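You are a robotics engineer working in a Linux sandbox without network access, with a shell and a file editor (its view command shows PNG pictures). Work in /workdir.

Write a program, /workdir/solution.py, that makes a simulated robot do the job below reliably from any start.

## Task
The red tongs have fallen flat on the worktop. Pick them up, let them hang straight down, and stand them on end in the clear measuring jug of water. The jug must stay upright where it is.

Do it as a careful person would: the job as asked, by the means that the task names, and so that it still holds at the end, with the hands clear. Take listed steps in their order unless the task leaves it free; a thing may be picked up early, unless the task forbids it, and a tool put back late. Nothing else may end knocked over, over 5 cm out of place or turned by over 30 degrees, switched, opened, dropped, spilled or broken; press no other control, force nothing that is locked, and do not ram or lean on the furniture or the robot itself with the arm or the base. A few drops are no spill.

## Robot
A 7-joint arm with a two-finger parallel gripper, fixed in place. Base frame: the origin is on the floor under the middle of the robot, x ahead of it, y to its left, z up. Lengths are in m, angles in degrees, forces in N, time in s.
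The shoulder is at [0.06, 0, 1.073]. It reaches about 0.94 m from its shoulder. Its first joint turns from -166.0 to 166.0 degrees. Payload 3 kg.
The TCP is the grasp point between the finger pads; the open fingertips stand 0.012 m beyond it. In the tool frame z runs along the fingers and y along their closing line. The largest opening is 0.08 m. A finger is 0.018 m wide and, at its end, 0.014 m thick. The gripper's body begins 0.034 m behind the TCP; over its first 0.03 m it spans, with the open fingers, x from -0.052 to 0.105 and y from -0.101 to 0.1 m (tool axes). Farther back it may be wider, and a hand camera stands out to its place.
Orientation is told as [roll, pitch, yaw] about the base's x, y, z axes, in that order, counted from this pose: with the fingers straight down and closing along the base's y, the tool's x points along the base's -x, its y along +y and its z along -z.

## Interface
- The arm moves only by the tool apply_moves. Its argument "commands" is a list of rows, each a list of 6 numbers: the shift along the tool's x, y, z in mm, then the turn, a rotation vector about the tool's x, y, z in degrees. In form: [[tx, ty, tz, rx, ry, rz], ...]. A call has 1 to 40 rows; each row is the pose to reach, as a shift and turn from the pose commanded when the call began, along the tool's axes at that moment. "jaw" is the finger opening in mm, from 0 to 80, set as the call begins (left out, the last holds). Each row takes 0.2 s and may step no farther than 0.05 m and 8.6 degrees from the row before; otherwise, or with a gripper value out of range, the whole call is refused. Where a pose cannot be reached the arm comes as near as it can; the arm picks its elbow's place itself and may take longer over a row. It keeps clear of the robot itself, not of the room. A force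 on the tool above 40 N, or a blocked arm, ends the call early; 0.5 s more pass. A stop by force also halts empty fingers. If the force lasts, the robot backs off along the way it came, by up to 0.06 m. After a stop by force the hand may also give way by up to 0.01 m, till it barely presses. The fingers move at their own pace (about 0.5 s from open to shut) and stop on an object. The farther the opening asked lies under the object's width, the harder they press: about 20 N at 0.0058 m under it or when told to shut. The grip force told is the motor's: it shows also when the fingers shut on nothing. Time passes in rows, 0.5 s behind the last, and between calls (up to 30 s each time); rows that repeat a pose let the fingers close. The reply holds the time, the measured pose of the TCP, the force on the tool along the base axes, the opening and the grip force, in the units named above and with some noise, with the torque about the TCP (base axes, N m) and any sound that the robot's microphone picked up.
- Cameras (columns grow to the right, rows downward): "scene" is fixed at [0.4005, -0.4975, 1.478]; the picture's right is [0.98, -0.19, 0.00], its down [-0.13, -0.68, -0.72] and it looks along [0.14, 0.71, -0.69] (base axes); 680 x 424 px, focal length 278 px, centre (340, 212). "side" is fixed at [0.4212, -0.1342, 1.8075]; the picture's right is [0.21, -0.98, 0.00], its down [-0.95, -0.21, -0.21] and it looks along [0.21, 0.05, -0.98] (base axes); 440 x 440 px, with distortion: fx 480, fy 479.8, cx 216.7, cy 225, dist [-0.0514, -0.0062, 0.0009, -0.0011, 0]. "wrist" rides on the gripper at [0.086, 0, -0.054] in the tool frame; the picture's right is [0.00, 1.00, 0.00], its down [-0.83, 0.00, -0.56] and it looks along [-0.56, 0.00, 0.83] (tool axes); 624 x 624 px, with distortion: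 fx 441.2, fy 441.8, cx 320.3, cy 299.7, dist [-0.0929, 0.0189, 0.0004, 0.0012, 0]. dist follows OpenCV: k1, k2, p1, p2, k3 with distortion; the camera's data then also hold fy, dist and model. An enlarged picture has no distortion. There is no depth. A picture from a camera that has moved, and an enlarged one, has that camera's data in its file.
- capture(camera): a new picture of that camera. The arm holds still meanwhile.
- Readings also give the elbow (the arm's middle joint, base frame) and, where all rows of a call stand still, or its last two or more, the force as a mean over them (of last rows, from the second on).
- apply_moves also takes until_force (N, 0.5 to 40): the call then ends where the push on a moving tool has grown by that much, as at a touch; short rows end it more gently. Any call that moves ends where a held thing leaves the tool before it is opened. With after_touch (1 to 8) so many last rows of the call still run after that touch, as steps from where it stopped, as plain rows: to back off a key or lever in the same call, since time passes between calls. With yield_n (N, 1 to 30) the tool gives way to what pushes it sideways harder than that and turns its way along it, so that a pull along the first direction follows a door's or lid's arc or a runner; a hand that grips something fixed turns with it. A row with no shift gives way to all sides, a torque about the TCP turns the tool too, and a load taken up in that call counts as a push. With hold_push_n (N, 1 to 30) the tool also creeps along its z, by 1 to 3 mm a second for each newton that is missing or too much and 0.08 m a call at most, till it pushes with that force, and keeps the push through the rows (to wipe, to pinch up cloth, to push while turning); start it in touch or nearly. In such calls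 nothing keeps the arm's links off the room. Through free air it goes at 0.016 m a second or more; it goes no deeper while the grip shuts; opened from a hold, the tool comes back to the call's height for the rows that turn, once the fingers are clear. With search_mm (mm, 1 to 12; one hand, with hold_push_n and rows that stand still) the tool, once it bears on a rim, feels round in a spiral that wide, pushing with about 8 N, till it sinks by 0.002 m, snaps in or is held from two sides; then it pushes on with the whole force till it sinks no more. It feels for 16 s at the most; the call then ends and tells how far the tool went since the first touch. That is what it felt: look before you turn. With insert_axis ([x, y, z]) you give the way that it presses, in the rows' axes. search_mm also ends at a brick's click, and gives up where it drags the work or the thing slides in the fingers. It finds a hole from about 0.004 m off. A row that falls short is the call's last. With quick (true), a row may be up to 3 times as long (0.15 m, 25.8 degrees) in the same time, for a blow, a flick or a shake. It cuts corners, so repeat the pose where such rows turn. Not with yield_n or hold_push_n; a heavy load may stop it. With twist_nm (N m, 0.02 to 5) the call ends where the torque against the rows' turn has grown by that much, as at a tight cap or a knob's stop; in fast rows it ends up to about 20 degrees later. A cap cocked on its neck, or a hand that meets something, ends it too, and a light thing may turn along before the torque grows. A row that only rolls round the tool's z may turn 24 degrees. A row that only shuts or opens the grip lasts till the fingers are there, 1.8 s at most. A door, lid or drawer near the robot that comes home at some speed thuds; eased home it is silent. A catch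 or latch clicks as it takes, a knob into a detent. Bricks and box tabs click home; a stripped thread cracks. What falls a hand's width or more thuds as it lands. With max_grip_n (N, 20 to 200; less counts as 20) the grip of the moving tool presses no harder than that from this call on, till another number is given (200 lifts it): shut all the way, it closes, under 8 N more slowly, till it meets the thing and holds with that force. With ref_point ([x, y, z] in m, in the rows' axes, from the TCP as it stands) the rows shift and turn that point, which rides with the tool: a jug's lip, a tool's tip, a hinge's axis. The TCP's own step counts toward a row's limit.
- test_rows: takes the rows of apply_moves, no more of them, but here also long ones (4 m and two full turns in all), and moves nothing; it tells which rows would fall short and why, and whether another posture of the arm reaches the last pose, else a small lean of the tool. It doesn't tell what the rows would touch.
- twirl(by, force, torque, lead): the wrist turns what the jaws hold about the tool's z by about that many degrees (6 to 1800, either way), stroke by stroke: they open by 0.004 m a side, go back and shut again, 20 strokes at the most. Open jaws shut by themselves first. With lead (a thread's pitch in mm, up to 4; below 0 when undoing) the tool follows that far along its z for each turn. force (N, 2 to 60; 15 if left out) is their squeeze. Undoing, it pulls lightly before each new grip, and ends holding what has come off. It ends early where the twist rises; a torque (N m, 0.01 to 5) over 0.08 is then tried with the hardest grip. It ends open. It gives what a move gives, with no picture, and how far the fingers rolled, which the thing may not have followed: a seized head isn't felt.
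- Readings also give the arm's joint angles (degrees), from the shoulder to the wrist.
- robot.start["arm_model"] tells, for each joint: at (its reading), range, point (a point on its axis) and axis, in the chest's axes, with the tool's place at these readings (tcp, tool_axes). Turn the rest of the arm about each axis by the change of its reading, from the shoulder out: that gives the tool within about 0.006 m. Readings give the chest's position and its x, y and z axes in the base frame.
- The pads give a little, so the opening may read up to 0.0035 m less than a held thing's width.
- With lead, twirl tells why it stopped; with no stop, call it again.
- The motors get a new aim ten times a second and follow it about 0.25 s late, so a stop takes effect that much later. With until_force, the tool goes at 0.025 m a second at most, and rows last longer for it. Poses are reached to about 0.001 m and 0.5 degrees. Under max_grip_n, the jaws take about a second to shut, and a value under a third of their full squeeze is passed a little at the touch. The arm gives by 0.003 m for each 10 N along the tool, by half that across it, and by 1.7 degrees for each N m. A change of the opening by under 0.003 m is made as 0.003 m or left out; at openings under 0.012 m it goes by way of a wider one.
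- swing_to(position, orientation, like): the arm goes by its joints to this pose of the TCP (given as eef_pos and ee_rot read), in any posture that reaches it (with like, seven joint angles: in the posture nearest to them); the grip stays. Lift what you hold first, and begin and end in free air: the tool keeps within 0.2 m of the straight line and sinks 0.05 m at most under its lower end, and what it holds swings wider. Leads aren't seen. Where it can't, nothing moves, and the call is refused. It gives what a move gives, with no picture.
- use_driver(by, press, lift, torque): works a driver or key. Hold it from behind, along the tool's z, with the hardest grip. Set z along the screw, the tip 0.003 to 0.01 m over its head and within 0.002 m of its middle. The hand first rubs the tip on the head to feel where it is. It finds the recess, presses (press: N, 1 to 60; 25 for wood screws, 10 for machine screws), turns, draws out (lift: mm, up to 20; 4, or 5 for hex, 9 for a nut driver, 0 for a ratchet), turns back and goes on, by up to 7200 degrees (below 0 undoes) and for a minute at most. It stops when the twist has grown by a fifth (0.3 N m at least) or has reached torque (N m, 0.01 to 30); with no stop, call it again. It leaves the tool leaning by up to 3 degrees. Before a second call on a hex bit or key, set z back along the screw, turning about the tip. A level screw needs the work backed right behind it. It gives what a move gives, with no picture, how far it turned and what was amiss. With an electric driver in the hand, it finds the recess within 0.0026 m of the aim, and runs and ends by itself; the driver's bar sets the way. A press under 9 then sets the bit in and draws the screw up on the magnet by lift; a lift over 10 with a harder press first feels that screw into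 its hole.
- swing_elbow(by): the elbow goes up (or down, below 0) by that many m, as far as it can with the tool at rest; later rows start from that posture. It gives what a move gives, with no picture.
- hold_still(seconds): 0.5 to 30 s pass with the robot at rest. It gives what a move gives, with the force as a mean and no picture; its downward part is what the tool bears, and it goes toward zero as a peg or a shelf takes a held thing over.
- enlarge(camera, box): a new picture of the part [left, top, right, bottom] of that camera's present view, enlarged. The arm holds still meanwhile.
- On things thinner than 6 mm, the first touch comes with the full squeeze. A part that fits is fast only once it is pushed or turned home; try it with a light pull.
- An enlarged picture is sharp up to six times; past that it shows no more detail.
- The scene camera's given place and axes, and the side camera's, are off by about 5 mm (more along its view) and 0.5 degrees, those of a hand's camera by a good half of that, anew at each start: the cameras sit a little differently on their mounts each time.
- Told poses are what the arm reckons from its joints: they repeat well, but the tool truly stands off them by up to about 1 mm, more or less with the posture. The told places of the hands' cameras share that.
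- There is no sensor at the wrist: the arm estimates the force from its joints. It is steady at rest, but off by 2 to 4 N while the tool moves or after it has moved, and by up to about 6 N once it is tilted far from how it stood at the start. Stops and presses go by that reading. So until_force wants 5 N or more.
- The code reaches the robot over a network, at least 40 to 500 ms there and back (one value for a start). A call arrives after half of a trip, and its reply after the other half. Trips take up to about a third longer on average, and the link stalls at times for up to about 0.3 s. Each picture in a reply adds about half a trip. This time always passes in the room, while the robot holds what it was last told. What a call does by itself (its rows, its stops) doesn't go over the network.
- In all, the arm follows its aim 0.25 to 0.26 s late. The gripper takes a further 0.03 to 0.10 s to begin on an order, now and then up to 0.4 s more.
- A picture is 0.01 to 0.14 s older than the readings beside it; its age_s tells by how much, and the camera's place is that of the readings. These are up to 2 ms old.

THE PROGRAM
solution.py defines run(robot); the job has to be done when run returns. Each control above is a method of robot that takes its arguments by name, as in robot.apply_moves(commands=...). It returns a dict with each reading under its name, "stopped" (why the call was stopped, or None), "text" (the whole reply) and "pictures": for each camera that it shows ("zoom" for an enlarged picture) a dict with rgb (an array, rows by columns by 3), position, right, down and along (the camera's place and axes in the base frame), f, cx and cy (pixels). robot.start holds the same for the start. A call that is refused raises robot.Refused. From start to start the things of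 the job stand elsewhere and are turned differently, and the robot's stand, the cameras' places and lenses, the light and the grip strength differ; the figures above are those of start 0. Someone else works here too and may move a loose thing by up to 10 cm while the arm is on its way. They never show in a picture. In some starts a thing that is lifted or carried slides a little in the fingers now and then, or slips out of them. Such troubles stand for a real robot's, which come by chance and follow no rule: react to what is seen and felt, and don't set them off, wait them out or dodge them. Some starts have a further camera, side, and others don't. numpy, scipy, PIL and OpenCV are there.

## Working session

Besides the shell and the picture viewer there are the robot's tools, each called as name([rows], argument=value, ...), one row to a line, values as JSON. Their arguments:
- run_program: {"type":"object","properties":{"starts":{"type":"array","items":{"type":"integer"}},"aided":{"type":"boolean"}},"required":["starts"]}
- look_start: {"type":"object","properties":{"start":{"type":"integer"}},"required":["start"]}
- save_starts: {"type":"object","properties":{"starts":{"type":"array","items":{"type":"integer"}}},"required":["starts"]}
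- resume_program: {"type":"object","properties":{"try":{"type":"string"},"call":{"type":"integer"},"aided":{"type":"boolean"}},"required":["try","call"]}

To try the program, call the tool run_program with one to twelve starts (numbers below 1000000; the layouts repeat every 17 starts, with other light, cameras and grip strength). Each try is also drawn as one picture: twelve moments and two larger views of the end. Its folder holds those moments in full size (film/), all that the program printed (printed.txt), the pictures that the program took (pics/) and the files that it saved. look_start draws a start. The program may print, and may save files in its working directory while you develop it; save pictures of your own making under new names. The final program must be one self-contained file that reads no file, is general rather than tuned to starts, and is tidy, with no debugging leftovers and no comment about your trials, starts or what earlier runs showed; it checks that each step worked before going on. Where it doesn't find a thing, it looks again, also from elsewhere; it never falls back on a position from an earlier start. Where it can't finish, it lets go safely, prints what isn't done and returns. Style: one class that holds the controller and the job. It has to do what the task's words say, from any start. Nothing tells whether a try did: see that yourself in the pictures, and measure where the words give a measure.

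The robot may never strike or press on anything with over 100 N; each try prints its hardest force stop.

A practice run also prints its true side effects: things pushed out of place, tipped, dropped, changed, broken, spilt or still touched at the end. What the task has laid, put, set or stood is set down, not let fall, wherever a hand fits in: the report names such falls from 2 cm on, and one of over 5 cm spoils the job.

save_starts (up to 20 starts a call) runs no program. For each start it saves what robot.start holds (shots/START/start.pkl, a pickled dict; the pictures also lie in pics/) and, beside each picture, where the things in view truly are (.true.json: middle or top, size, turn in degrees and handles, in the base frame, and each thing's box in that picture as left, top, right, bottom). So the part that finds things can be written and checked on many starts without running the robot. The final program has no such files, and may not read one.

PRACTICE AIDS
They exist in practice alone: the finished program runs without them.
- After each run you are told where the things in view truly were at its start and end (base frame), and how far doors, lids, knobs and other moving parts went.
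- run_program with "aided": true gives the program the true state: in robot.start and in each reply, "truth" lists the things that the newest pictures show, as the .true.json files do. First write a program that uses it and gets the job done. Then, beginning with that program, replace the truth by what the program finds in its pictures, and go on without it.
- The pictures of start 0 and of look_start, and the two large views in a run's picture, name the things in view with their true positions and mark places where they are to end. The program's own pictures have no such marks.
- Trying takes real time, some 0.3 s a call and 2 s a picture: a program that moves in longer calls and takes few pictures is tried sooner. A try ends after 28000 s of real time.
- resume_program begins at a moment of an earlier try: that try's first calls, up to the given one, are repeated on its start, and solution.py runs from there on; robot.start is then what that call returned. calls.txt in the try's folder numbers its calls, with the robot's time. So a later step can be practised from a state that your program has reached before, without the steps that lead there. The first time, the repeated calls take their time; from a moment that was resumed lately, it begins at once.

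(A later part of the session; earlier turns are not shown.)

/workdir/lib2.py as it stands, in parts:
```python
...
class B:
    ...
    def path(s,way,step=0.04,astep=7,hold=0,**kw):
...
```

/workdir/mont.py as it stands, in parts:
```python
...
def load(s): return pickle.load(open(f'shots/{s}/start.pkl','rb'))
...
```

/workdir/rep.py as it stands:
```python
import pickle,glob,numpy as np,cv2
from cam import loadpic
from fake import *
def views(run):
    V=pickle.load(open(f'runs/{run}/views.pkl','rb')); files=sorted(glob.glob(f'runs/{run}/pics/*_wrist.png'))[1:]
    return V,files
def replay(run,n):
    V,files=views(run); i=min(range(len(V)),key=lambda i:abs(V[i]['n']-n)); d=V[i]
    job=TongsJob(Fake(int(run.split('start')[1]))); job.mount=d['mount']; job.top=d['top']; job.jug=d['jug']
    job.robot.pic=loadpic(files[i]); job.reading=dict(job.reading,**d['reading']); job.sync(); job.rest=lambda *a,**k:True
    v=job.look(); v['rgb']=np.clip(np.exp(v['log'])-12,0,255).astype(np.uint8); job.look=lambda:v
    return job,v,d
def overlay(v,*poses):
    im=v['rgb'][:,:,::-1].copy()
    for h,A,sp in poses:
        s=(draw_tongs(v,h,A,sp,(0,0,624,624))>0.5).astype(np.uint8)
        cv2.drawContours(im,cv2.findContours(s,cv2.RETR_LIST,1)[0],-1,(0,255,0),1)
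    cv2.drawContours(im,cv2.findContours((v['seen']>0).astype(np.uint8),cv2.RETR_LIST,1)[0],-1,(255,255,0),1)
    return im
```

run_program(starts=[68002,68003,68004,68005,68006,68007,68008,68009,68010,68011,68012,68013])

```text
start 68002: the program ran to its end; ended at 190 s after 108 calls; force stops 0; side effects: none; picture: runs/072_start68002/film.png
truly, at the start (base frame, m): tongs middle [0.642, 0.253, 0.915], turned -45.0 degrees; measuring jug middle [0.685, -0.151, 0.972], turned 154.0 degrees
truly, at the end (base frame, m): tongs middle [0.688, -0.172, 1.039], turned -87.0 degrees; measuring jug middle [0.685, -0.151, 0.972], turned 154.0 degrees
truly, parts that move: kitchen scale tare button slides from 0 (shut) to 2 (open) mm: -0 at the start, -0 to -0 on the way, -0 at the end; right middle cupboard door turns from 0 (shut) to 108 (open) degrees: 0 at the start, 0 to 0 on the way, 0 at the end
Done: the tongs stand in the jug.

start 68003: the program ran to its end; ended at 215 s after 124 calls; force stops 0; side effects: none; picture: runs/072_start68003/film.png
truly, at the start (base frame, m): tongs middle [0.757, 0.138, 0.915], turned 91.0 degrees; measuring jug middle [0.698, -0.152, 0.972], turned -125.0 degrees; kitchen scale tare button middle [0.708, -0.481, 0.919], slid to -0.0 (shut 0.0, open 0.002); kitchen scale middle [0.79, -0.42, 0.909], turned -86.0 degrees
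truly, at the end (base frame, m): tongs middle [0.706, -0.157, 1.039], turned -103.0 degrees; measuring jug middle [0.697, -0.153, 0.972], turned -125.0 degrees
truly, parts that move: kitchen scale tare button slides from 0 (shut) to 2 (open) mm: -0 at the start, -0 to -0 on the way, -0 at the end
Done: the tongs stand in the jug.

start 68004: the program ran to its end; ended at 191 s after 107 calls; force stops 0; side effects: none; picture: runs/072_start68004/film.png
truly, at the start (base frame, m): tongs middle [0.686, 0.156, 0.915], turned -146.0 degrees; measuring jug middle [0.765, -0.18, 0.972], turned -112.0 degrees; pepper bowl middle [0.937, 0.092, 0.937], turned -90.0 degrees; stock cube middle [0.929, 0.155, 0.923], turned -90.0 degrees
truly, at the end (base frame, m): tongs middle [0.73, -0.169, 1.034], turned -17.0 degrees; measuring jug middle [0.765, -0.18, 0.972], turned -112.0 degrees
truly, parts that move: kitchen scale tare button slides from 0 (shut) to 2 (open) mm: -0 at the start, -0 to -0 on the way, -0 at the end
Done: the tongs stand in the jug.

start 68005: the program ran to its end; ended at 201 s after 127 calls; force stops 0; side effects: none; picture: runs/072_start68005/film.png
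truly, at the start (base frame, m): tongs middle [0.023, 0.67, 0.915], turned -33.0 degrees; measuring jug middle [0.493, 0.547, 0.972], turned 175.0 degrees
truly, at the end (base frame, m): tongs middle [0.521, 0.542, 1.039], turned -40.0 degrees; measuring jug middle [0.493, 0.547, 0.972], turned 176.0 degrees; kitchen scale middle [0.608, 0.297, 0.909], turned -41.0 degrees; sunflower oil bottle middle [0.778, 0.552, 1.036], turned -25.0 degrees; kitchen scale tare button middle [0.593, 0.196, 0.919], slid to -0.0 (shut 0.0, open 0.002)
truly, parts that move: kitchen scale tare button slides from 0 (shut) to 2 (open) mm: -0 at the start, -0 to -0 on the way, -0 at the end; dial turns from 0 (shut) to 355 (open) degrees: 0 at the start, 0 to 0 on the way, 0 at the end
Done: the tongs stand in the jug.

start 68006: the program ran to its end; ended at 179 s after 109 calls; force stops 0; side effects: none; picture: runs/072_start68006/film.png
truly, at the start (base frame, m): tongs middle [0.726, 0.074, 0.915], turned -156.0 degrees; measuring jug middle [0.731, -0.239, 0.972], turned -162.0 degrees
truly, at the end (base frame, m): tongs middle [0.741, -0.244, 1.039], turned -99.0 degrees; measuring jug middle [0.731, -0.24, 0.972], turned -162.0 degrees
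truly, parts that move: kitchen scale tare button slides from 0 (shut) to 2 (open) mm: -0 at the start, -0 to -0 on the way, -0 at the end
Done: the tongs stand in the jug.

start 68007: the program ran to its end; ended at 214 s after 139 calls; force stops 0; side effects: none; picture: runs/072_start68007/film.png
truly, at the start (base frame, m): tongs middle [0.725, 0.27, 0.915], turned -89.0 degrees; measuring jug middle [0.747, -0.288, 0.972], turned -124.0 degrees
truly, at the end (base frame, m): tongs middle [0.715, -0.274, 1.034], turned -23.0 degrees; measuring jug middle [0.746, -0.288, 0.972], turned -124.0 degrees
truly, parts that move: kitchen scale tare button slides from 0 (shut) to 2 (open) mm: -0 at the start, -0 to -0 on the way, -0 at the end
The tongs slipped out of the fingers; I look for them again.
Done: the tongs stand in the jug.

start 68008: the program ran to its end; ended at 172 s after 106 calls; force stops 0; side effects: none; picture: runs/072_start68008/film.png
truly, at the start (base frame, m): tongs middle [0.717, 0.23, 0.915], turned -177.0 degrees
truly, at the end (base frame, m): tongs middle [0.884, -0.281, 1.039], turned -111.0 degrees; measuring jug middle [0.891, -0.254, 0.972], turned 84.0 degrees; kitchen scale middle [0.84, -0.52, 0.909], turned -86.0 degrees; lid middle [1.14, -0.46, 1.167], turned -70.0 degrees; kitchen scale tare button middle [0.758, -0.581, 0.919], slid to -0.0 (shut 0.0, open 0.002)
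truly, parts that move: kitchen scale tare button slides from 0 (shut) to 2 (open) mm: -0 at the start, -0 to -0 on the way, -0 at the end
Done: the tongs stand in the jug.

start 68009: the program ran to its end; ended at 169 s after 108 calls; force stops 0; side effects: none; picture: runs/072_start68009/film.png
truly, at the start (base frame, m): tongs middle [0.796, 0.29, 0.915], turned -75.0 degrees; measuring jug top [0.773, -0.118, 0.904], turned -80.0 degrees
truly, at the end (base frame, m): tongs middle [0.761, -0.129, 1.039], turned -90.0 degrees; measuring jug middle [0.776, -0.132, 0.972], turned -80.0 degrees
truly, parts that move: kitchen scale tare button slides from 0 (shut) to 2 (open) mm: -0 at the start, -0 to -0 on the way, -0 at the end
Done: the tongs stand in the jug.

start 68010: the program ran to its end; ended at 249 s after 152 calls; force stops 0; side effects: none; picture: runs/072_start68010/film.png
truly, at the start (base frame, m): tongs middle [0.269, 0.476, 0.915], turned -80.0 degrees; kitchen scale tare button middle [0.664, 0.055, 0.919], slid to -0.0 (shut 0.0, open 0.002); kitchen scale middle [0.679, 0.156, 0.909], turned -41.0 degrees
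truly, at the end (base frame, m): tongs middle [0.615, 0.447, 1.039], turned -47.0 degrees; lid middle [0.849, 0.41, 1.167], turned -25.0 degrees; measuring jug middle [0.593, 0.45, 0.972], turned -127.0 degrees; sunflower oil bottle middle [0.849, 0.41, 1.036], turned -25.0 degrees; kitchen scale middle [0.679, 0.156, 0.909], turned -41.0 degrees; air fryer temperature dial middle [0.985, 0.243, 1.13], turned to 0.0 degrees (shut 0.0, open 270.0)
truly, parts that move: kitchen scale tare button slides from 0 (shut) to 2 (open) mm: -0 at the start, -0 to -0 on the way, -0 at the end; air fryer temperature dial turns from 0 (shut) to 270 (open) degrees: 0 at the start, 0 to 0 on the way, 0 at the end; air fryer timer dial turns from 0 (shut) to 270 (open) degrees: 0 at the start, 0 to 0 on the way, 0 at the end; dial turns from 0 (shut) to 355 (open) degrees: 0 at the start, 0 to 0 on the way, 0 at the end
Done: the tongs stand in the jug.

start 68011: the program ran to its end; ended at 130 s after 83 calls; force stops 0; side effects: none; picture: runs/072_start68011/film.png
truly, at the start (base frame, m): tongs middle [0.665, 0.122, 0.915], turned 135.0 degrees
truly, at the end (base frame, m): tongs middle [0.612, -0.206, 1.039], turned -123.0 degrees; measuring jug middle [0.62, -0.183, 0.972], turned 43.0 degrees
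truly, parts that move: kitchen scale tare button slides from 0 (shut) to 2 (open) mm: -0 at the start, -0 to -0 on the way, -0 at the end
Done: the tongs stand in the jug.

start 68012: the program ran to its end; ended at 162 s after 101 calls; force stops 0; side effects: none; picture: runs/072_start68012/film.png
truly, at the start (base frame, m): tongs middle [0.663, 0.109, 0.915], turned 117.0 degrees
truly, at the end (base frame, m): tongs middle [0.805, -0.213, 1.039], turned -95.0 degrees; measuring jug middle [0.802, -0.211, 0.972], turned -141.0 degrees; kitchen scale tare button middle [0.758, -0.481, 0.919], slid to -0.0 (shut 0.0, open 0.002); kitchen scale middle [0.84, -0.42, 0.909], turned -86.0 degrees
truly, parts that move: kitchen scale tare button slides from 0 (shut) to 2 (open) mm: -0 at the start, -0 to -0 on the way, -0 at the end; top pan unit pan drawer slides from 0 (shut) to 475 (open) mm: 0 at the start, 0 to 0 on the way, 0 at the end
Done: the tongs stand in the jug.

start 68013: the program ran to its end; ended at 193 s after 106 calls; force stops 0; side effects: none; picture: runs/072_start68013/film.png
truly, at the start (base frame, m): tongs middle [0.635, 0.29, 0.913], turned -46.0 degrees
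truly, at the end (base frame, m): tongs middle [0.648, -0.239, 1.039], turned -101.0 degrees; measuring jug middle [0.651, -0.216, 0.972], turned 104.0 degrees
truly, parts that move: kitchen scale tare button slides from 0 (shut) to 2 (open) mm: -0 at the start, -0 to -0 on the way, -0 at the end; right middle cupboard door turns from 0 (shut) to 108 (open) degrees: 0 at the start, 0 to 0 on the way, 0 at the end
Done: the tongs stand in the jug.
```

View /workdir/runs/072_start68004/film.png

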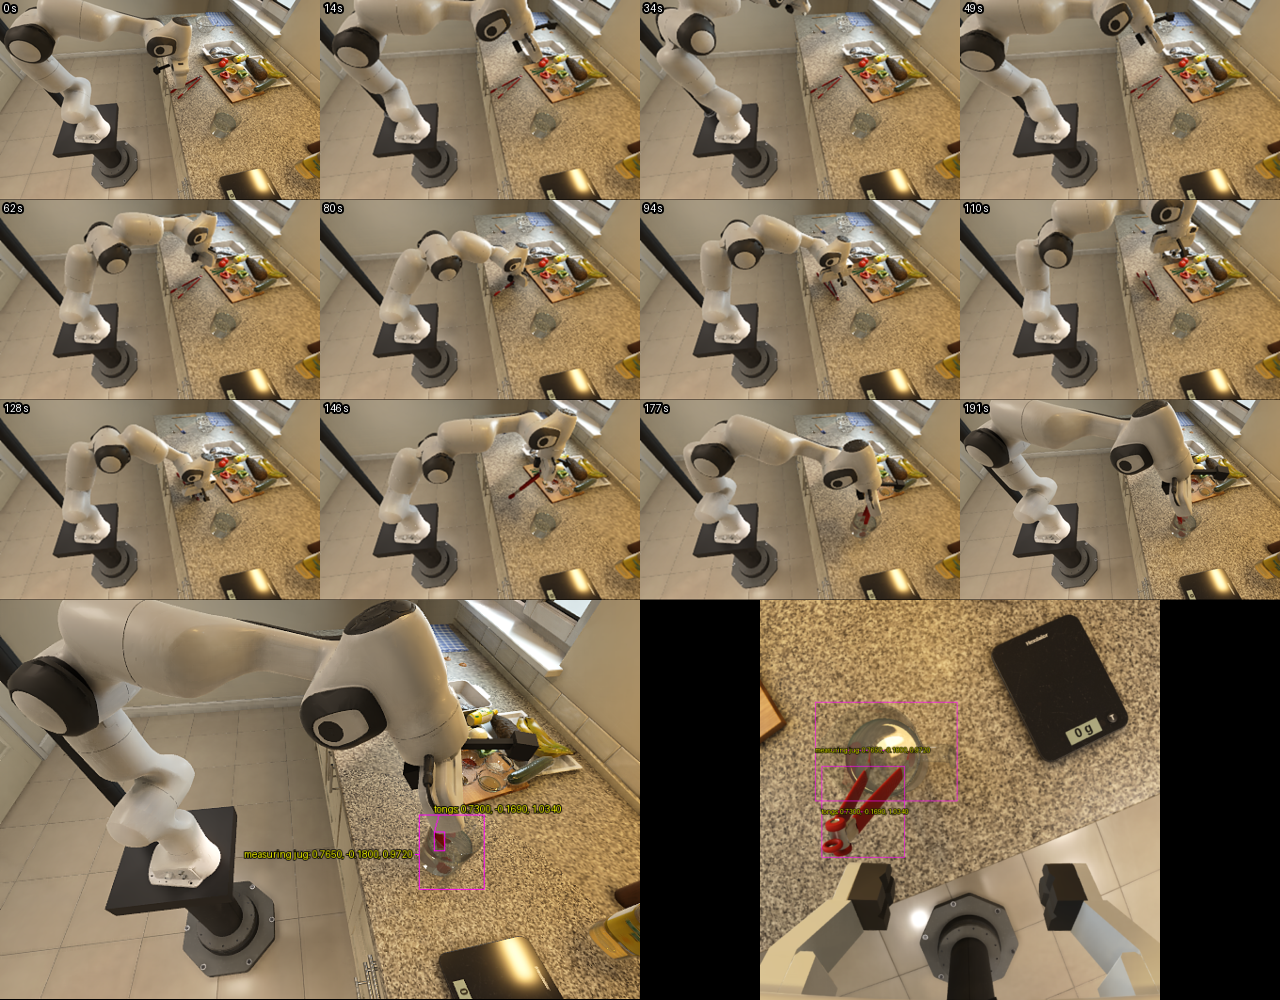

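run_program(starts=[85012,85013,85014,85015,85016,85017,85018,85019,85020,85021,85022,85023])

```text
start 85012: the program ran to its end; ended at 203 s after 107 calls; force stops 0; side effects: none; picture: runs/073_start85012/film.png
truly, at the start (base frame, m): tongs middle [0.663, 0.109, 0.915], turned 117.0 degrees
truly, at the end (base frame, m): tongs middle [0.807, -0.215, 1.039], turned -96.0 degrees; measuring jug middle [0.802, -0.212, 0.972], turned -141.0 degrees; kitchen scale tare button middle [0.758, -0.481, 0.919], slid to -0.0 (shut 0.0, open 0.002); kitchen scale middle [0.84, -0.42, 0.909], turned -86.0 degrees
truly, parts that move: kitchen scale tare button slides from 0 (shut) to 2 (open) mm: -0 at the start, -0 to -0 on the way, -0 at the end; right middle cupboard door turns from 0 (shut) to 108 (open) degrees: 0 at the start, 0 to 0 on the way, 0 at the end; top pan unit pan drawer slides from 0 (shut) to 475 (open) mm: 0 at the start, 0 to 0 on the way, 0 at the end
Done: the tongs stand in the jug.

start 85013: the program ran to its end; ended at 202 s after 138 calls; force stops 0; side effects: none; picture: runs/073_start85013/film.png
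truly, at the start (base frame, m): tongs middle [0.635, 0.29, 0.913], turned -46.0 degrees; measuring jug middle [0.652, -0.216, 0.972], turned 103.0 degrees
truly, at the end (base frame, m): tongs middle [0.653, -0.244, 1.039], turned -105.0 degrees; measuring jug middle [0.651, -0.216, 0.972], turned 104.0 degrees
truly, parts that move: kitchen scale tare button slides from 0 (shut) to 2 (open) mm: -0 at the start, -0 to -0 on the way, -0 at the end; right middle cupboard door turns from 0 (shut) to 108 (open) degrees: 0 at the start, 0 to 0 on the way, 0 at the end
The tongs slipped out of the fingers; I look for them again.
Done: the tongs stand in the jug.

start 85014: the program ran to its end; ended at 345 s after 198 calls; force stops 0; side effects: none; picture: runs/073_start85014/film.png
truly, at the start (base frame, m): tongs middle [0.789, 0.249, 0.915], turned -62.0 degrees
truly, at the end (base frame, m): tongs middle [0.906, -0.161, 1.039], turned -116.0 degrees; measuring jug middle [0.914, -0.143, 0.972], turned 16.0 degrees; lid middle [1.14, -0.41, 1.167], turned -70.0 degrees; kitchen scale middle [0.84, -0.47, 0.909], turned -86.0 degrees
The tongs slipped out of the fingers; I look for them again.
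The tongs slipped out of the fingers; I look for them again.
Done: the tongs stand in the jug.

start 85015: the program ran to its end; ended at 396 s after 256 calls; force stops 0; side effects: none; picture: runs/073_start85015/film.png
truly, at the start (base frame, m): tongs middle [0.704, 0.28, 0.915], turned -86.0 degrees; measuring jug middle [0.653, -0.275, 0.972], turned -15.0 degrees
truly, at the end (base frame, m): tongs middle [0.636, -0.281, 1.039], turned -126.0 degrees; measuring jug middle [0.653, -0.275, 0.972], turned -15.0 degrees
truly, parts that move: kitchen scale tare button slides from 0 (shut) to 2 (open) mm: -0 at the start, -0 to -0 on the way, -0 at the end
The tongs slipped out of the fingers; I look for them again.
The tongs slipped out of the fingers; I look for them again.
The tongs slipped out of the fingers; I look for them again.
Done: the tongs stand in the jug.

start 85016: the program ran to its end; ended at 231 s after 140 calls; force stops 0; side effects: none; picture: runs/073_start85016/film.png
truly, at the start (base frame, m): tongs middle [0.621, 0.422, 0.915], turned -87.0 degrees; measuring jug middle [0.686, 0.149, 0.972], turned 75.0 degrees; kitchen scale middle [0.74, -0.47, 0.909], turned -86.0 degrees
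truly, at the end (base frame, m): tongs middle [0.675, 0.122, 1.039], turned -77.0 degrees; measuring jug middle [0.686, 0.149, 0.972], turned 75.0 degrees
truly, parts that move: kitchen scale tare button slides from 0 (shut) to 2 (open) mm: -0 at the start, -0 to -0 on the way, -0 at the end; left middle cupboard door turns from 0 (shut) to 108 (open) degrees: 0 at the start, 0 to 0 on the way, 0 at the end
Done: the tongs stand in the jug.

start 85017: the program ran to its end; ended at 684 s after 466 calls; force stops 0; side effects: none; picture: runs/073_start85017/film.png
truly, at the start (base frame, m): tongs middle [0.751, 0.059, 0.915], turned 71.0 degrees; measuring jug middle [0.632, -0.286, 0.972], turned 5.0 degrees
truly, at the end (base frame, m): tongs middle [0.608, -0.295, 1.039], turned -29.0 degrees; measuring jug middle [0.631, -0.286, 0.972], turned 5.0 degrees
truly, parts that move: kitchen scale tare button slides from 0 (shut) to 2 (open) mm: -0 at the start, -0 to -0 on the way, -0 at the end; top pan unit pan drawer slides from 0 (shut) to 475 (open) mm: 0 at the start, 0 to 0 on the way, 0 at the end
The tongs slipped out of the fingers; I look for them again.
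The tongs slipped out of the fingers; I look for them again.
The tongs slipped out of the fingers; I look for them again.
The tongs slipped out of the fingers; I look for them again.
The tongs slipped out of the fingers; I look for them again.
The tongs slipped out of the fingers; I look for them again.
The tongs slipped out of the fingers; I look for them again.
The tongs slipped out of the fingers; I look for them again.
The tongs slipped out of the fingers; I look for them again.
The tongs slipped out of the fingers; I look for them again.
Done: the tongs stand in the jug.

start 85018: the program ran to its end; ended at 192 s after 126 calls; force stops 0; side effects: none; picture: runs/073_start85018/film.png
truly, at the start (base frame, m): tongs middle [0.158, 0.72, 0.915], turned -45.0 degrees; measuring jug middle [0.624, 0.483, 0.972], turned 26.0 degrees; pepper bowl middle [0.385, 0.727, 0.937], turned -45.0 degrees
truly, at the end (base frame, m): tongs middle [0.622, 0.464, 1.039], turned -63.0 degrees; measuring jug middle [0.624, 0.483, 0.972], turned 26.0 degrees; sunflower oil bottle middle [0.848, 0.481, 1.036], turned -25.0 degrees; kitchen scale middle [0.679, 0.227, 0.909], turned -41.0 degrees; kitchen scale tare button middle [0.664, 0.126, 0.919], slid to -0.0 (shut 0.0, open 0.002)
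truly, parts that move: kitchen scale tare button slides from 0 (shut) to 2 (open) mm: -0 at the start, -0 to -0 on the way, -0 at the end; dial turns from 0 (shut) to 355 (open) degrees: 0 at the start, 0 to 0 on the way, 0 at the end
Done: the tongs stand in the jug.

start 85019: the program ran to its end; ended at 165 s after 107 calls; force stops 0; side effects: none; picture: runs/073_start85019/film.png
truly, at the start (base frame, m): tongs middle [0.642, 0.253, 0.915], turned -45.0 degrees; measuring jug middle [0.685, -0.151, 0.972], turned 154.0 degrees
truly, at the end (base frame, m): tongs middle [0.739, -0.183, 1.034], turned 168.0 degrees; measuring jug middle [0.686, -0.15, 0.972], turned 154.0 degrees
truly, parts that move: kitchen scale tare button slides from 0 (shut) to 2 (open) mm: -0 at the start, -0 to -0 on the way, -0 at the end; right middle cupboard door turns from 0 (shut) to 108 (open) degrees: 0 at the start, 0 to 0 on the way, 0 at the end
Done: the tongs stand in the jug.

start 85020: the program ran to its end; ended at 165 s after 107 calls; force stops 0; side effects: none; picture: runs/073_start85020/film.png
truly, at the start (base frame, m): tongs middle [0.757, 0.138, 0.915], turned 91.0 degrees; measuring jug middle [0.698, -0.152, 0.972], turned -125.0 degrees; kitchen scale tare button middle [0.708, -0.481, 0.919], slid to -0.0 (shut 0.0, open 0.002)
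truly, at the end (base frame, m): tongs middle [0.702, -0.153, 1.039], turned -89.0 degrees; measuring jug middle [0.697, -0.152, 0.972], turned -125.0 degrees
truly, parts that move: kitchen scale tare button slides from 0 (shut) to 2 (open) mm: -0 at the start, -0 to -0 on the way, -0 at the end
Done: the tongs stand in the jug.

start 85021: the program ran to its end; ended at 298 s after 186 calls; force stops 0; side effects: none; picture: runs/073_start85021/film.png
truly, at the start (base frame, m): tongs middle [0.686, 0.156, 0.915], turned -146.0 degrees
truly, at the end (base frame, m): tongs middle [0.771, -0.18, 1.039], turned -105.0 degrees; measuring jug middle [0.765, -0.18, 0.972], turned -112.0 degrees
truly, parts that move: kitchen scale tare button slides from 0 (shut) to 2 (open) mm: -0 at the start, -0 to -0 on the way, -0 at the end
The tongs slipped out of the fingers; I look for them again.
The tongs slipped out of the fingers; I look for them again.
Done: the tongs stand in the jug.

start 85022: the program ran to its end; ended at 202 s after 107 calls; force stops 0; side effects: none; picture: runs/073_start85022/film.png
truly, at the start (base frame, m): tongs middle [0.023, 0.67, 0.915], turned -33.0 degrees; measuring jug middle [0.493, 0.547, 0.972], turned 175.0 degrees; kitchen scale middle [0.608, 0.297, 0.909], turned -41.0 degrees; kitchen scale tare button middle [0.593, 0.196, 0.919], slid to -0.0 (shut 0.0, open 0.002); lid middle [0.778, 0.552, 1.167], turned -25.0 degrees
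truly, at the end (base frame, m): tongs middle [0.519, 0.536, 1.039], turned -39.0 degrees; lid middle [0.778, 0.552, 1.167], turned -25.0 degrees; measuring jug middle [0.493, 0.547, 0.972], turned 176.0 degrees; kitchen scale middle [0.608, 0.297, 0.909], turned -41.0 degrees; sunflower oil bottle middle [0.778, 0.552, 1.036], turned -25.0 degrees; air fryer temperature dial middle [0.914, 0.384, 1.13], turned to 0.0 degrees (shut 0.0, open 270.0); kitchen scale tare button middle [0.593, 0.196, 0.919], slid to -0.0 (shut 0.0, open 0.002)
truly, parts that move: kitchen scale tare button slides from 0 (shut) to 2 (open) mm: -0 at the start, -0 to -0 on the way, -0 at the end; air fryer temperature dial turns from 0 (shut) to 270 (open) degrees: 0 at the start, 0 to 0 on the way, 0 at the end; air fryer timer dial turns from 0 (shut) to 270 (open) degrees: 0 at the start, 0 to 0 on the way, 0 at the end; dial turns from 0 (shut) to 355 (open) degrees: 0 at the start, 0 to 0 on the way, 0 at the end; right middle cupboard door turns from 0 (shut) to 108 (open) degrees: 0 at the start, 0 to 0 on the way, 0 at the end
Done: the tongs stand in the jug.

start 85023: the program ran to its end; ended at 157 s after 106 calls; force stops 0; side effects: none; picture: runs/073_start85023/film.png
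truly, at the start (base frame, m): tongs middle [0.726, 0.074, 0.915], turned -156.0 degrees; measuring jug top [0.745, -0.235, 0.904], turned -162.0 degrees
truly, at the end (base frame, m): tongs middle [0.74, -0.243, 1.039], turned -95.0 degrees; measuring jug middle [0.731, -0.24, 0.972], turned -162.0 degrees
truly, parts that move: kitchen scale tare button slides from 0 (shut) to 2 (open) mm: -0 at the start, -0 to -0 on the way, -0 at the end
Done: the tongs stand in the jug.
```

View /workdir/runs/073_start85017/film.png

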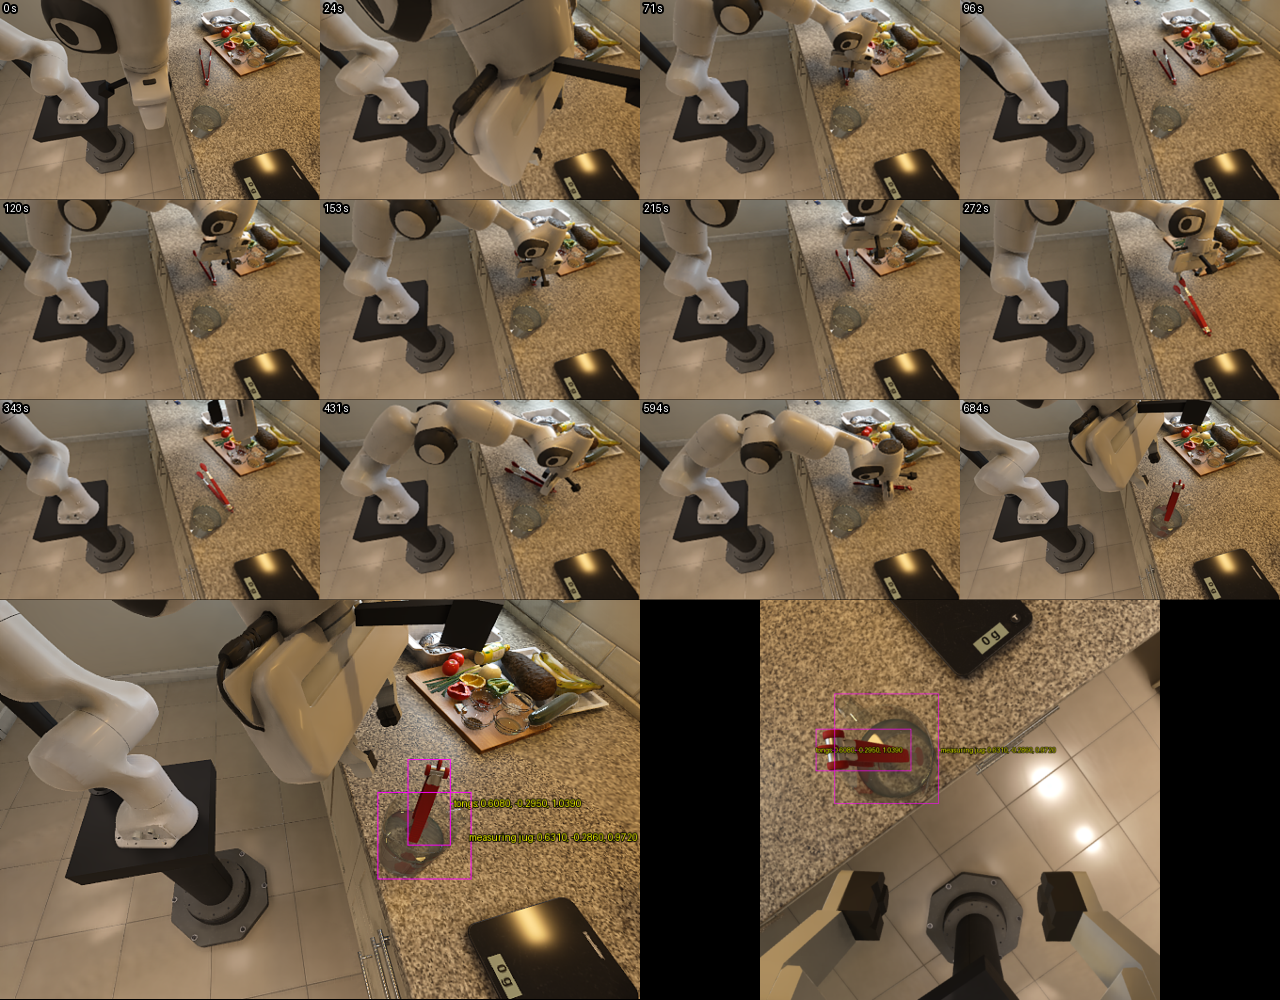

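View /workdir/runs/073_start85019/film.png

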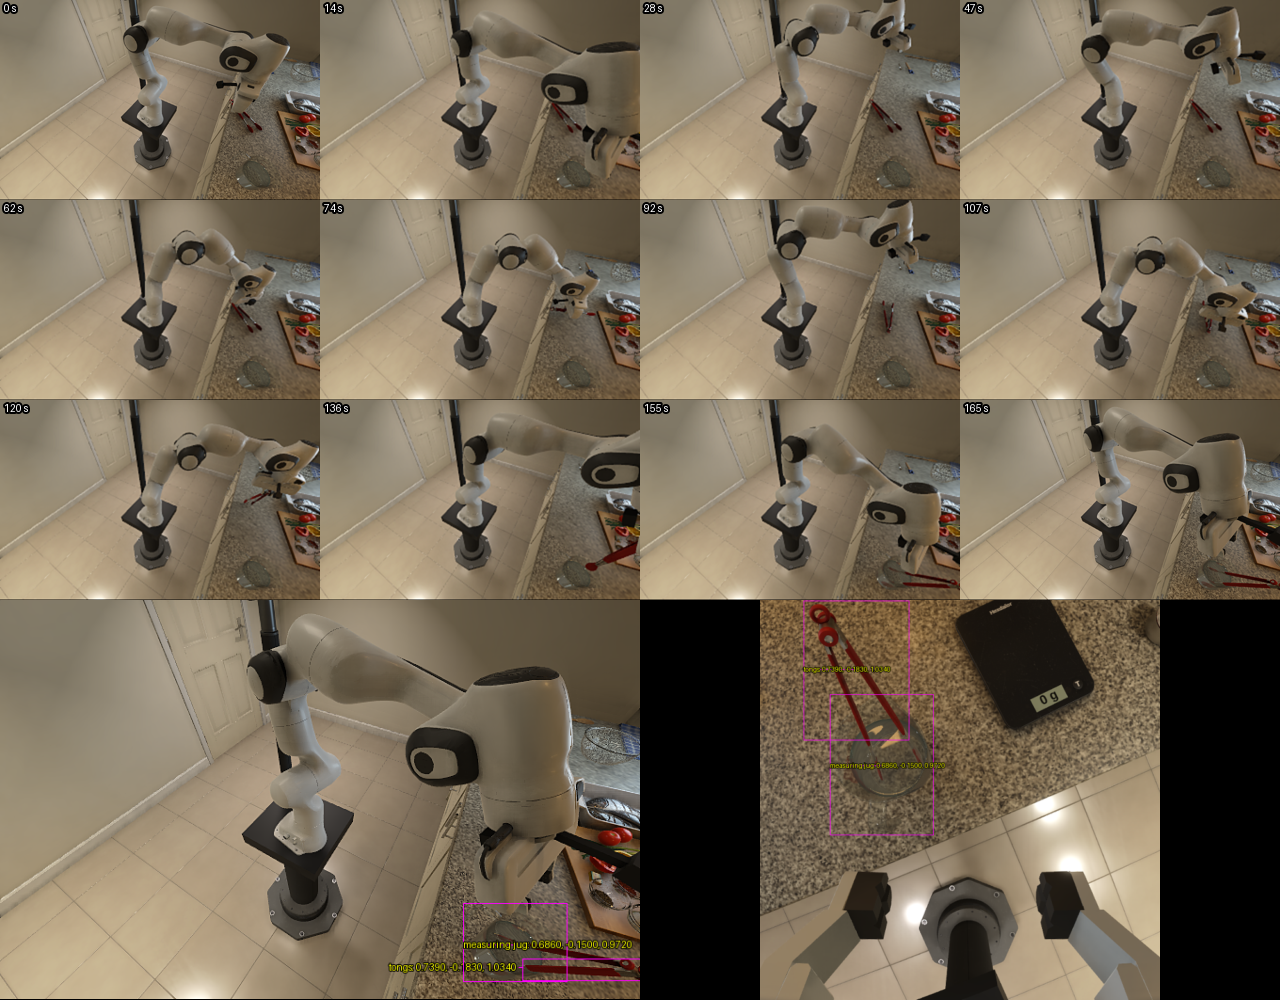

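```bash
cd /workdir && ls runs/073_start85017 && grep -n -v -E 's (apply_moves|capture|swing_to)$' runs/073_start85017/calls.txt | head -20; ls runs/073_start85017/pics | wc -l; ls runs/073_start85017/pics | head
```

```text
calls.txt
film
film.png
pics
printed.txt
solution.py
194
000_scene.json
000_scene.png
000_side.json
000_side.png
000_wrist.json
000_wrist.png
009_wrist.json
009_wrist.png
013_wrist.json
013_wrist.png
```

```bash
cd /workdir && python - <<'E'
import json,glob,os
calls={int(l.split()[0]):l.split()[1] for l in open('runs/073_start85017/calls.txt') if l[0].isdigit()}
out=[]
for f in sorted(glob.glob('runs/073_start85017/pics/*_wrist.json')):
    j=json.load(open(f)); n=int(os.path.basename(f)[:3])
    p=j['position']; a=j['along']
    out.append(f"{n}:{calls.get(n,'')} z{p[2]:.2f}")
print(' | '.join(out))
E
cat mont.py | head -20
```

```text
0: z1.20 | 9:15.8 z1.38 | 13:19.3 z1.38 | 17:23.6 z1.38 | 22:35.0 z1.38 | 29:46.4 z1.38 | 34:57.6 z1.38 | 37:60.2 z1.38 | 45:73.5 z1.13 | 49:82.3 z1.03 | 52:89.3 z0.97 | 68:108.5 z1.38 | 72:113.5 z1.38 | 80:126.8 z1.14 | 84:129.8 z1.03 | 87:132.8 z0.98 | 101:153.0 z1.38 | 105:160.1 z1.38 | 112:167.4 z1.14 | 116:173.2 z1.03 | 119:175.7 z0.98 | 132:198.6 z1.38 | 136:204.0 z1.38 | 143:213.9 z1.14 | 147:220.7 z1.03 | 150:224.7 z0.98 | 163:242.2 z1.38 | 166:244.8 z1.38 | 173:253.2 z1.14 | 176:255.7 z1.03 | 179:265.1 z0.98 | 188:277.4 z1.18 | 193:285.2 z1.20 | 196:291.6 z1.26 | 203:303.4 z1.38 | 207:308.8 z1.38 | 213:318.7 z1.20 | 217:322.7 z1.10 | 220:327.5 z1.04 | 232:347.7 z1.38 | 235:353.7 z1.38 | 242:362.5 z1.16 | 245:366.6 z1.06 | 248:369.1 z1.00 | 260:391.4 z1.38 | 263:394.2 z1.38 | 270:409.3 z1.17 | 273:410.9 z1.07 | 276:413.5 z1.01 | 283:426.4 z1.38 | 286:430.5 z1.38 | 292:437.0 z1.17 | 296:444.8 z1.06 | 299:446.5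 z1.01 | 312:466.0 z1.38 | 315:467.8 z1.38 | 321:477.9 z1.14 | 324:481.8 z1.03 | 328:484.6 z0.98 | 339:502.9 z1.38 | 342:505.5 z1.38 | 349:517.6 z1.14 | 352:520.8 z1.03 | 355:524.5 z0.98 | 367:541.0 z1.38 | 370:548.1 z1.38 | 376:556.8 z1.14 | 379:559.7 z1.03 | 382:562.0 z0.98 | 394:579.5 z1.38 | 397:585.5 z1.38 | 403:593.1 z1.14 | 407:602.2 z1.03 | 410:607.9 z0.98 | 418:616.7 z1.18 | 422:620.1 z1.20 | 425:626.1 z1.26 | 432:638.1 z1.38 | 435:641.3 z1.38 | 440:647.8 z1.17 | 443:650.5 z1.06 | 446:656.4 z1.01 | 459:678.0 z1.38 | 462:681.1 z1.38 | 468: z1.14 | 472: z1.03 | 475: z0.98 | 483: z1.18 | 487: z1.20 | 490: z1.26 | 493: z1.41 | 497: z1.35 | 500: z1.26 | 511: z1.38 | 514: z1.38
import pickle, numpy as np, cv2, sys
def load(s): return pickle.load(open(f'shots/{s}/start.pkl','rb'))
for cam,per,cols in (('scene',6,2),('side',12,4),('wrist',6,3)):
    ims=[]
    for s in range(17):
        d=load(s)
        if cam not in d['pictures']: continue
        im=d['pictures'][cam]['rgb'][:,:,::-1].copy()
        cv2.putText(im,str(s),(5,25),0,0.9,(0,255,255),2)
        ims.append(im)
    print(cam,[i.shape for i in ims])
    H=max(i.shape[0] for i in ims);W=max(i.shape[1] for i in ims)
    for k in range(0,len(ims),per):
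        g=ims[k:k+per]
        rows=(len(g)+cols-1)//cols
        M=np.zeros((rows*H,cols*W,3),np.uint8)
        for j,i in enumerate(g): M[j//cols*H:j//cols*H+i.shape[0],j%cols*W:j%cols*W+i.shape[1]]=i
        cv2.imwrite(f'v/{cam}_{k//per}.png',M)
```

```bash
cd /workdir && cat core.py debug.py > solution.py
```

```text
(no output)
```

run_program(starts=[85017,85015], aided=true)

```text
start 85017: the program ran to its end; ended at 362 s after 247 calls; force stops 0; side effects: none; picture: runs/074_start85017/film.png
truly, at the start (base frame, m): tongs middle [0.751, 0.059, 0.915], turned 71.0 degrees; measuring jug middle [0.632, -0.286, 0.972], turned 5.0 degrees
truly, at the end (base frame, m): tongs middle [0.613, -0.301, 1.039], turned -128.0 degrees; measuring jug middle [0.631, -0.286, 0.972], turned 5.0 degrees
truly, parts that move: kitchen scale tare button slides from 0 (shut) to 2 (open) mm: -0 at the start, -0 to -0 on the way, -0 at the end; top pan unit pan drawer slides from 0 (shut) to 475 (open) mm: 0 at the start, 0 to 0 on the way, 0 at the end
The tongs slipped out of the fingers; I look for them again.
The tongs slipped out of the fingers; I look for them again.
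The tongs slipped out of the fingers; I look for them again.
The tongs slipped out of the fingers; I look for them again.
Done: the tongs stand in the jug.

start 85015: the program ran to its end; ended at 334 s after 231 calls; force stops 0; side effects: none; picture: runs/074_start85015/film.png
truly, at the start (base frame, m): tongs middle [0.704, 0.28, 0.915], turned -86.0 degrees; measuring jug middle [0.653, -0.275, 0.972], turned -15.0 degrees
truly, at the end (base frame, m): tongs middle [0.638, -0.283, 1.039], turned -130.0 degrees; measuring jug middle [0.653, -0.275, 0.972], turned -15.0 degrees
truly, parts that move: kitchen scale tare button slides from 0 (shut) to 2 (open) mm: -0 at the start, -0 to -0 on the way, -0 at the end
The tongs slipped out of the fingers; I look for them again.
The tongs slipped out of the fingers; I look for them again.
The tongs slipped out of the fingers; I look for them again.
The tongs slipped out of the fingers; I look for them again.
Done: the tongs stand in the jug.
```

```bash
cd /workdir && cp core_v7.py solution.py; for s in 85017 85015; do echo == $s; grep -E 'STOP|pinch|plan_shift|raise_tongs|shift_tongs|stand_in_jug|SHORT' runs/074_start$s/log.txt | cut -c1-200; done
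```

```text
== 85017
  plan_shift  along0.08 edgeFalse tz-1.00 to[0.762 0.008 0.918] spin20 lift0.04 #31 t46 o79.9 g0 p[0.681 -0.054 1.287] q[-23 108 -5 -177] T[0.751 0.059 0.915] y71 tl0 z0.9
shift_tongs None  #49 t81 o61.9 g0 p[0.762 0.006 0.919] q[4 89 -3 -88] T[0.749 0.055 0.915] y88 tl0 z0.9
  pinch #74 t116 o19.4 g13 p[0.759 -0.053 0.925] q[2 89 -2 -91] T[0.756 0.055 0.915] y85 tl0 z0.9
  !!STOP 75 apply_moves stopped in row 11: the held thing left the tool; the commanded pose is now the measured on [0.760 -0.006 1.064] F [-2.3 -0.3 -0.6] o 0.0177 None
raise_tongs False  #75 t118 o17.7 g0 p[0.760 -0.006 1.064] q[4 80 -2 -87] T[0.748 0.047 0.916] y87 tl1 z0.9
  pinch #100 t152 o19.4 g13 p[0.758 -0.062 0.925] q[2 89 -2 -91] T[0.754 0.047 0.915] y85 tl0 z0.9
raise_tongs True  #105 t159 o15.3 g44 p[0.762 0.053 1.123] q[6 70 -3 -82] T[0.767 0.110 1.026] y73 tl61 z0.899
    !!STOP 107 apply_moves stopped in row 12: the held thing left the tool; the commanded pose is now the measured on [0.775 -0.038 1.143] F [-0.8 1.9 0.9] o 0.0 None
stand_in_jug False  #107 t163 o0.0 g32 p[0.775 -0.038 1.143] q[11 62 -6 -139] T[0.788 -0.060 0.922] y126 tl3 z0.9
  plan_shift  along0.08 edgeFalse tz-1.00 to[0.794 -0.076 0.917] spin-20 lift0.04 #118 t175 o55.8 g0 p[0.648 0.089 1.288] q[-11 113 -3 -178] T[0.788 -0.060 0.915] y126 tl0 z0.9
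shift_tongs None  #136 t208 o61.9 g0 p[0.794 -0.077 0.917] q[2 77 -2 -111] T[0.768 -0.034 0.915] y105 tl0 z0.9
  pinch #160 t241 o19.0 g12 p[0.807 -0.133 0.925] q[2 68 -1 -115] T[0.775 -0.032 0.915] y101 tl0 z0.9
  !!STOP 161 apply_moves stopped in row 5: the held thing left the tool; the commanded pose is now the measured one [0.805 -0.127 0.981] F [-0.6 0.6 1.2] o 0.0173 None
raise_tongs False  #161 t243 o17.3 g0 p[0.805 -0.127 0.981] q[2 66 -2 -114] T[0.768 -0.036 0.915] y104 tl0 z0.9
  pinch #186 t276 o19.7 g13 p[0.808 -0.137 0.925] q[2 67 -2 -114] T[0.772 -0.034 0.915] y102 tl0 z0.9
  !!STOP 187 apply_moves stopped in row 9: the held thing left the tool; the commanded pose is now the measured one [0.801 -0.108 1.037] F [-1.1 -0.8 -1.5] o 0.0177 None
raise_tongs False  #187 t279 o17.7 g0 p[0.801 -0.108 1.037] q[3 64 -2 -112] T[0.768 -0.040 0.915] y104 tl0 z0.9
  pinch #212 t312 o19.0 g14 p[0.808 -0.141 0.925] q[2 67 -1 -114] T[0.775 -0.038 0.915] y101 tl0 z0.9
raise_tongs True  #217 t320 o15.3 g44 p[0.780 -0.030 1.124] q[5 63 -2 -106] T[0.768 0.023 1.027] y89 tl62 z0.899
    !!STOP 234 apply_moves stopped in row 11: the force on the tool changed by as much as was asked; the commanded po [0.604 -0.281 1.151] F [-2.5 0.0 -0.4] o 0.0153 5
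stand_in_jug True  #234 t347 o15.3 g44 p[0.604 -0.281 1.151] q[1 122 -4 -173] T[0.607 -0.280 1.040] y48 tl91 z0.903
== 85015
  plan_shift  along0.08 edgeFalse tz-1.00 to[0.679 0.248 0.917] spin-170 lift0.04 #37 t54 o79.9 g0 p[0.650 0.163 1.289] q[-22 109 -5 -177] T[0.704 0.280 0.915] y-86 tl0 z0.9
  !!STOP 55 apply_moves stopped in row 9: the force on the tool changed by as much as was asked; the commanded pos [0.680 0.248 0.924] F [-1.4 2.0 -0.1] o 0.0125 8
shift_tongs None  #56 t91 o62.2 g0 p[0.680 0.247 0.924] q[-27 99 17 87] T[0.656 0.289 0.915] y102 tl0 z0.9
  pinch #80 t128 o19.9 g12 p[0.694 0.186 0.926] q[-1 101 1 -86] T[0.661 0.290 0.915] y100 tl0 z0.9
  !!STOP 81 apply_moves stopped in row 5: the held thing left the tool; the commanded pose is now the measured one [0.693 0.192 0.983] F [-0.8 -1.6 -0.1] o 0.0163 None
raise_tongs False  #81 t130 o16.3 g0 p[0.693 0.192 0.983] q[-0 99 0 -86] T[0.657 0.288 0.915] y102 tl0 z0.9
  pinch #106 t163 o20.2 g12 p[0.694 0.187 0.925] q[1 101 -1 -85] T[0.662 0.290 0.915] y100 tl0 z0.9
raise_tongs True  #111 t170 o15.6 g39 p[0.670 0.298 1.123] q[6 80 -2 -75] T[0.657 0.353 1.026] y89 tl61 z0.9
    !!STOP 113 apply_moves stopped in row 5: the held thing left the tool; the commanded pose is now the measured one [0.684 0.238 1.144] F [0.0 -1.1 1.5] o 0.0 None
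stand_in_jug False  #113 t173 o0.0 g27 p[0.684 0.238 1.144] q[5 80 -2 -87] T[0.660 0.230 0.917] y105 tl1 z0.9
  pinch #138 t209 o19.7 g12 p[0.702 0.130 0.925] q[-1 102 1 -95] T[0.664 0.231 0.915] y103 tl0 z0.9
raise_tongs True  #143 t216 o15.6 g39 p[0.672 0.241 1.123] q[3 86 -1 -84] T[0.658 0.295 1.026] y92 tl61 z0.9
    !!STOP 145 apply_moves stopped in row 3: the held thing left the tool; the commanded pose is now the measured one [0.691 0.168 1.144] F [0.5 -0.5 1.6] o 0.0 None
stand_in_jug False  #145 t219 o0.0 g29 p[0.691 0.168 1.144] q[2 85 -0 -99] T[0.671 0.186 0.919] y107 tl2 z0.9
  pinch #170 t251 o19.7 g12 p[0.717 0.086 0.925] q[-0 100 0 -100] T[0.676 0.187 0.915] y105 tl0 z0.9
  !!STOP 171 apply_moves stopped in row 9: the held thing left the tool; the commanded pose is now the measured one [0.708 0.115 1.037] F [-0.9 -1.0 0.3] o 0.0166 None
raise_tongs False  #171 t253 o16.6 g0 p[0.708 0.115 1.037] q[1 95 -0 -97] T[0.669 0.192 0.915] y107 tl0 z0.9
  pinch #196 t286 o19.9 g12 p[0.716 0.093 0.925] q[2 101 -1 -98] T[0.674 0.193 0.915] y105 tl0 z0.9
raise_tongs True  #201 t293 o15.6 g38 p[0.682 0.203 1.122] q[6 88 -2 -88] T[0.665 0.258 1.025] y94 tl60 z0.9
    !!STOP 218 apply_moves stopped in row 11: the force on the tool changed by as much as was asked; the commanded po [0.627 -0.263 1.153] F [1.3 1.0 2.3] o 0.0156 5
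stand_in_jug True  #218 t319 o15.6 g39 p[0.627 -0.263 1.153] q[-5 121 -6 -172] T[0.627 -0.264 1.040] y49 tl91 z0.904
```

```bash
cd /workdir && cat t20.py; cmp solution.py core_v7.py && echo same; python - <<'E'
import ast,re
s=open('solution.py').read(); t=ast.parse(s)
names=[n.name for n in ast.walk(t) if isinstance(n,ast.FunctionDef)]
consts=[x.id for n in t.body if isinstance(n,ast.Assign) for tg in n.targets for x in ast.walk(tg) if isinstance(x,ast.Name)]
print([n for n in names+consts if len(re.findall(r'\b'+n+r'\b',s))<2])
print([n.name for n in ast.walk(t) if isinstance(n,ast.ClassDef)], max(map(len,s.splitlines())), re.findall(r'open\(|pickle|truth|start \d|trial|debug',s))
E
```

```text
# best match of wrong poses (far from the true tongs), old finder against new
import sys,pickle,glob
from rep import *
import core, core_v4
runs=sorted(d[5:] for d in glob.glob('runs/04[78]_start*'))[int(sys.argv[1])::2]
out={'new':[],'old':[]}
def tap(mod,store):
    f=mod.fit_tongs
    def g(*a):
        r=f(*a); store.append(r); return r
    mod.fit_tongs=g
fn,fo=[],[]; tap(core,fn); tap(core_v4,fo)
for run in runs:
    V,files=views(run); first=[i for i,v in enumerate(V) if v['top'] is not None][0]; ref=V[first+1]
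    t=np.array(V[first+1]['truth']['tongs']['centre']); vs=[]
    for i in range(first):
        j=TongsJob(Fake(0)); j.mount,j.top,j.jug=ref['mount'],ref['top'],ref['jug']
        j.robot.pic=loadpic(files[i]); j.reading=dict(j.reading,**V[i]['reading']); j.sync(); j.rest=lambda *a,**k:True
        vs.append(j.look())
    vs.sort(key=lambda v:bearing(v['eye']))
    o=core_v4.TongsJob(Fake(0)); o.top,o.jug=j.top,j.jug
    for W in [[v] for v in vs]+[list(p) for p in zip(vs,vs[1:])]:
        for name,job,store in(('new',j,fn),('old',o,fo)):
            store.clear(); job.spot_tongs(W)
            wrong=[r[3] for r in store if np.linalg.norm(job.middle(r)-t)>0.15]
            out[name].append((len(W),max(wrong,default=0)))
for k,v in out.items():
    v=np.array(v)
    for n in(1,2): m=np.sort(v[v[:,0]==n,1]); print(k,n,len(m),np.round(m[-6:],2))
same
['__init__']
['TongsJob'] 120 []
```

```bash
cd /workdir && (OMP_NUM_THREADS=1 timeout 560 python t20.py 0 > /tmp/a0.txt 2>&1 & OMP_NUM_THREADS=1 timeout 560 python t20.py 1 > /tmp/a1.txt 2>&1; wait); cat /tmp/a0.txt /tmp/a1.txt
```

```text
new 1 65 [0.   0.   0.   0.   0.61 0.78]
new 2 53 [0. 0. 0. 0. 0. 0.]
old 1 65 [0.   0.23 0.36 0.44 0.53 0.61]
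old 2 53 [0.   0.   0.   0.   0.   0.39]
new 1 64 [0.   0.   0.   0.   0.   0.61]
new 2 52 [0. 0. 0. 0. 0. 0.]
old 1 64 [0.   0.   0.   0.53 0.6  0.61]
old 2 52 [0. 0. 0. 0. 0. 0.]
```

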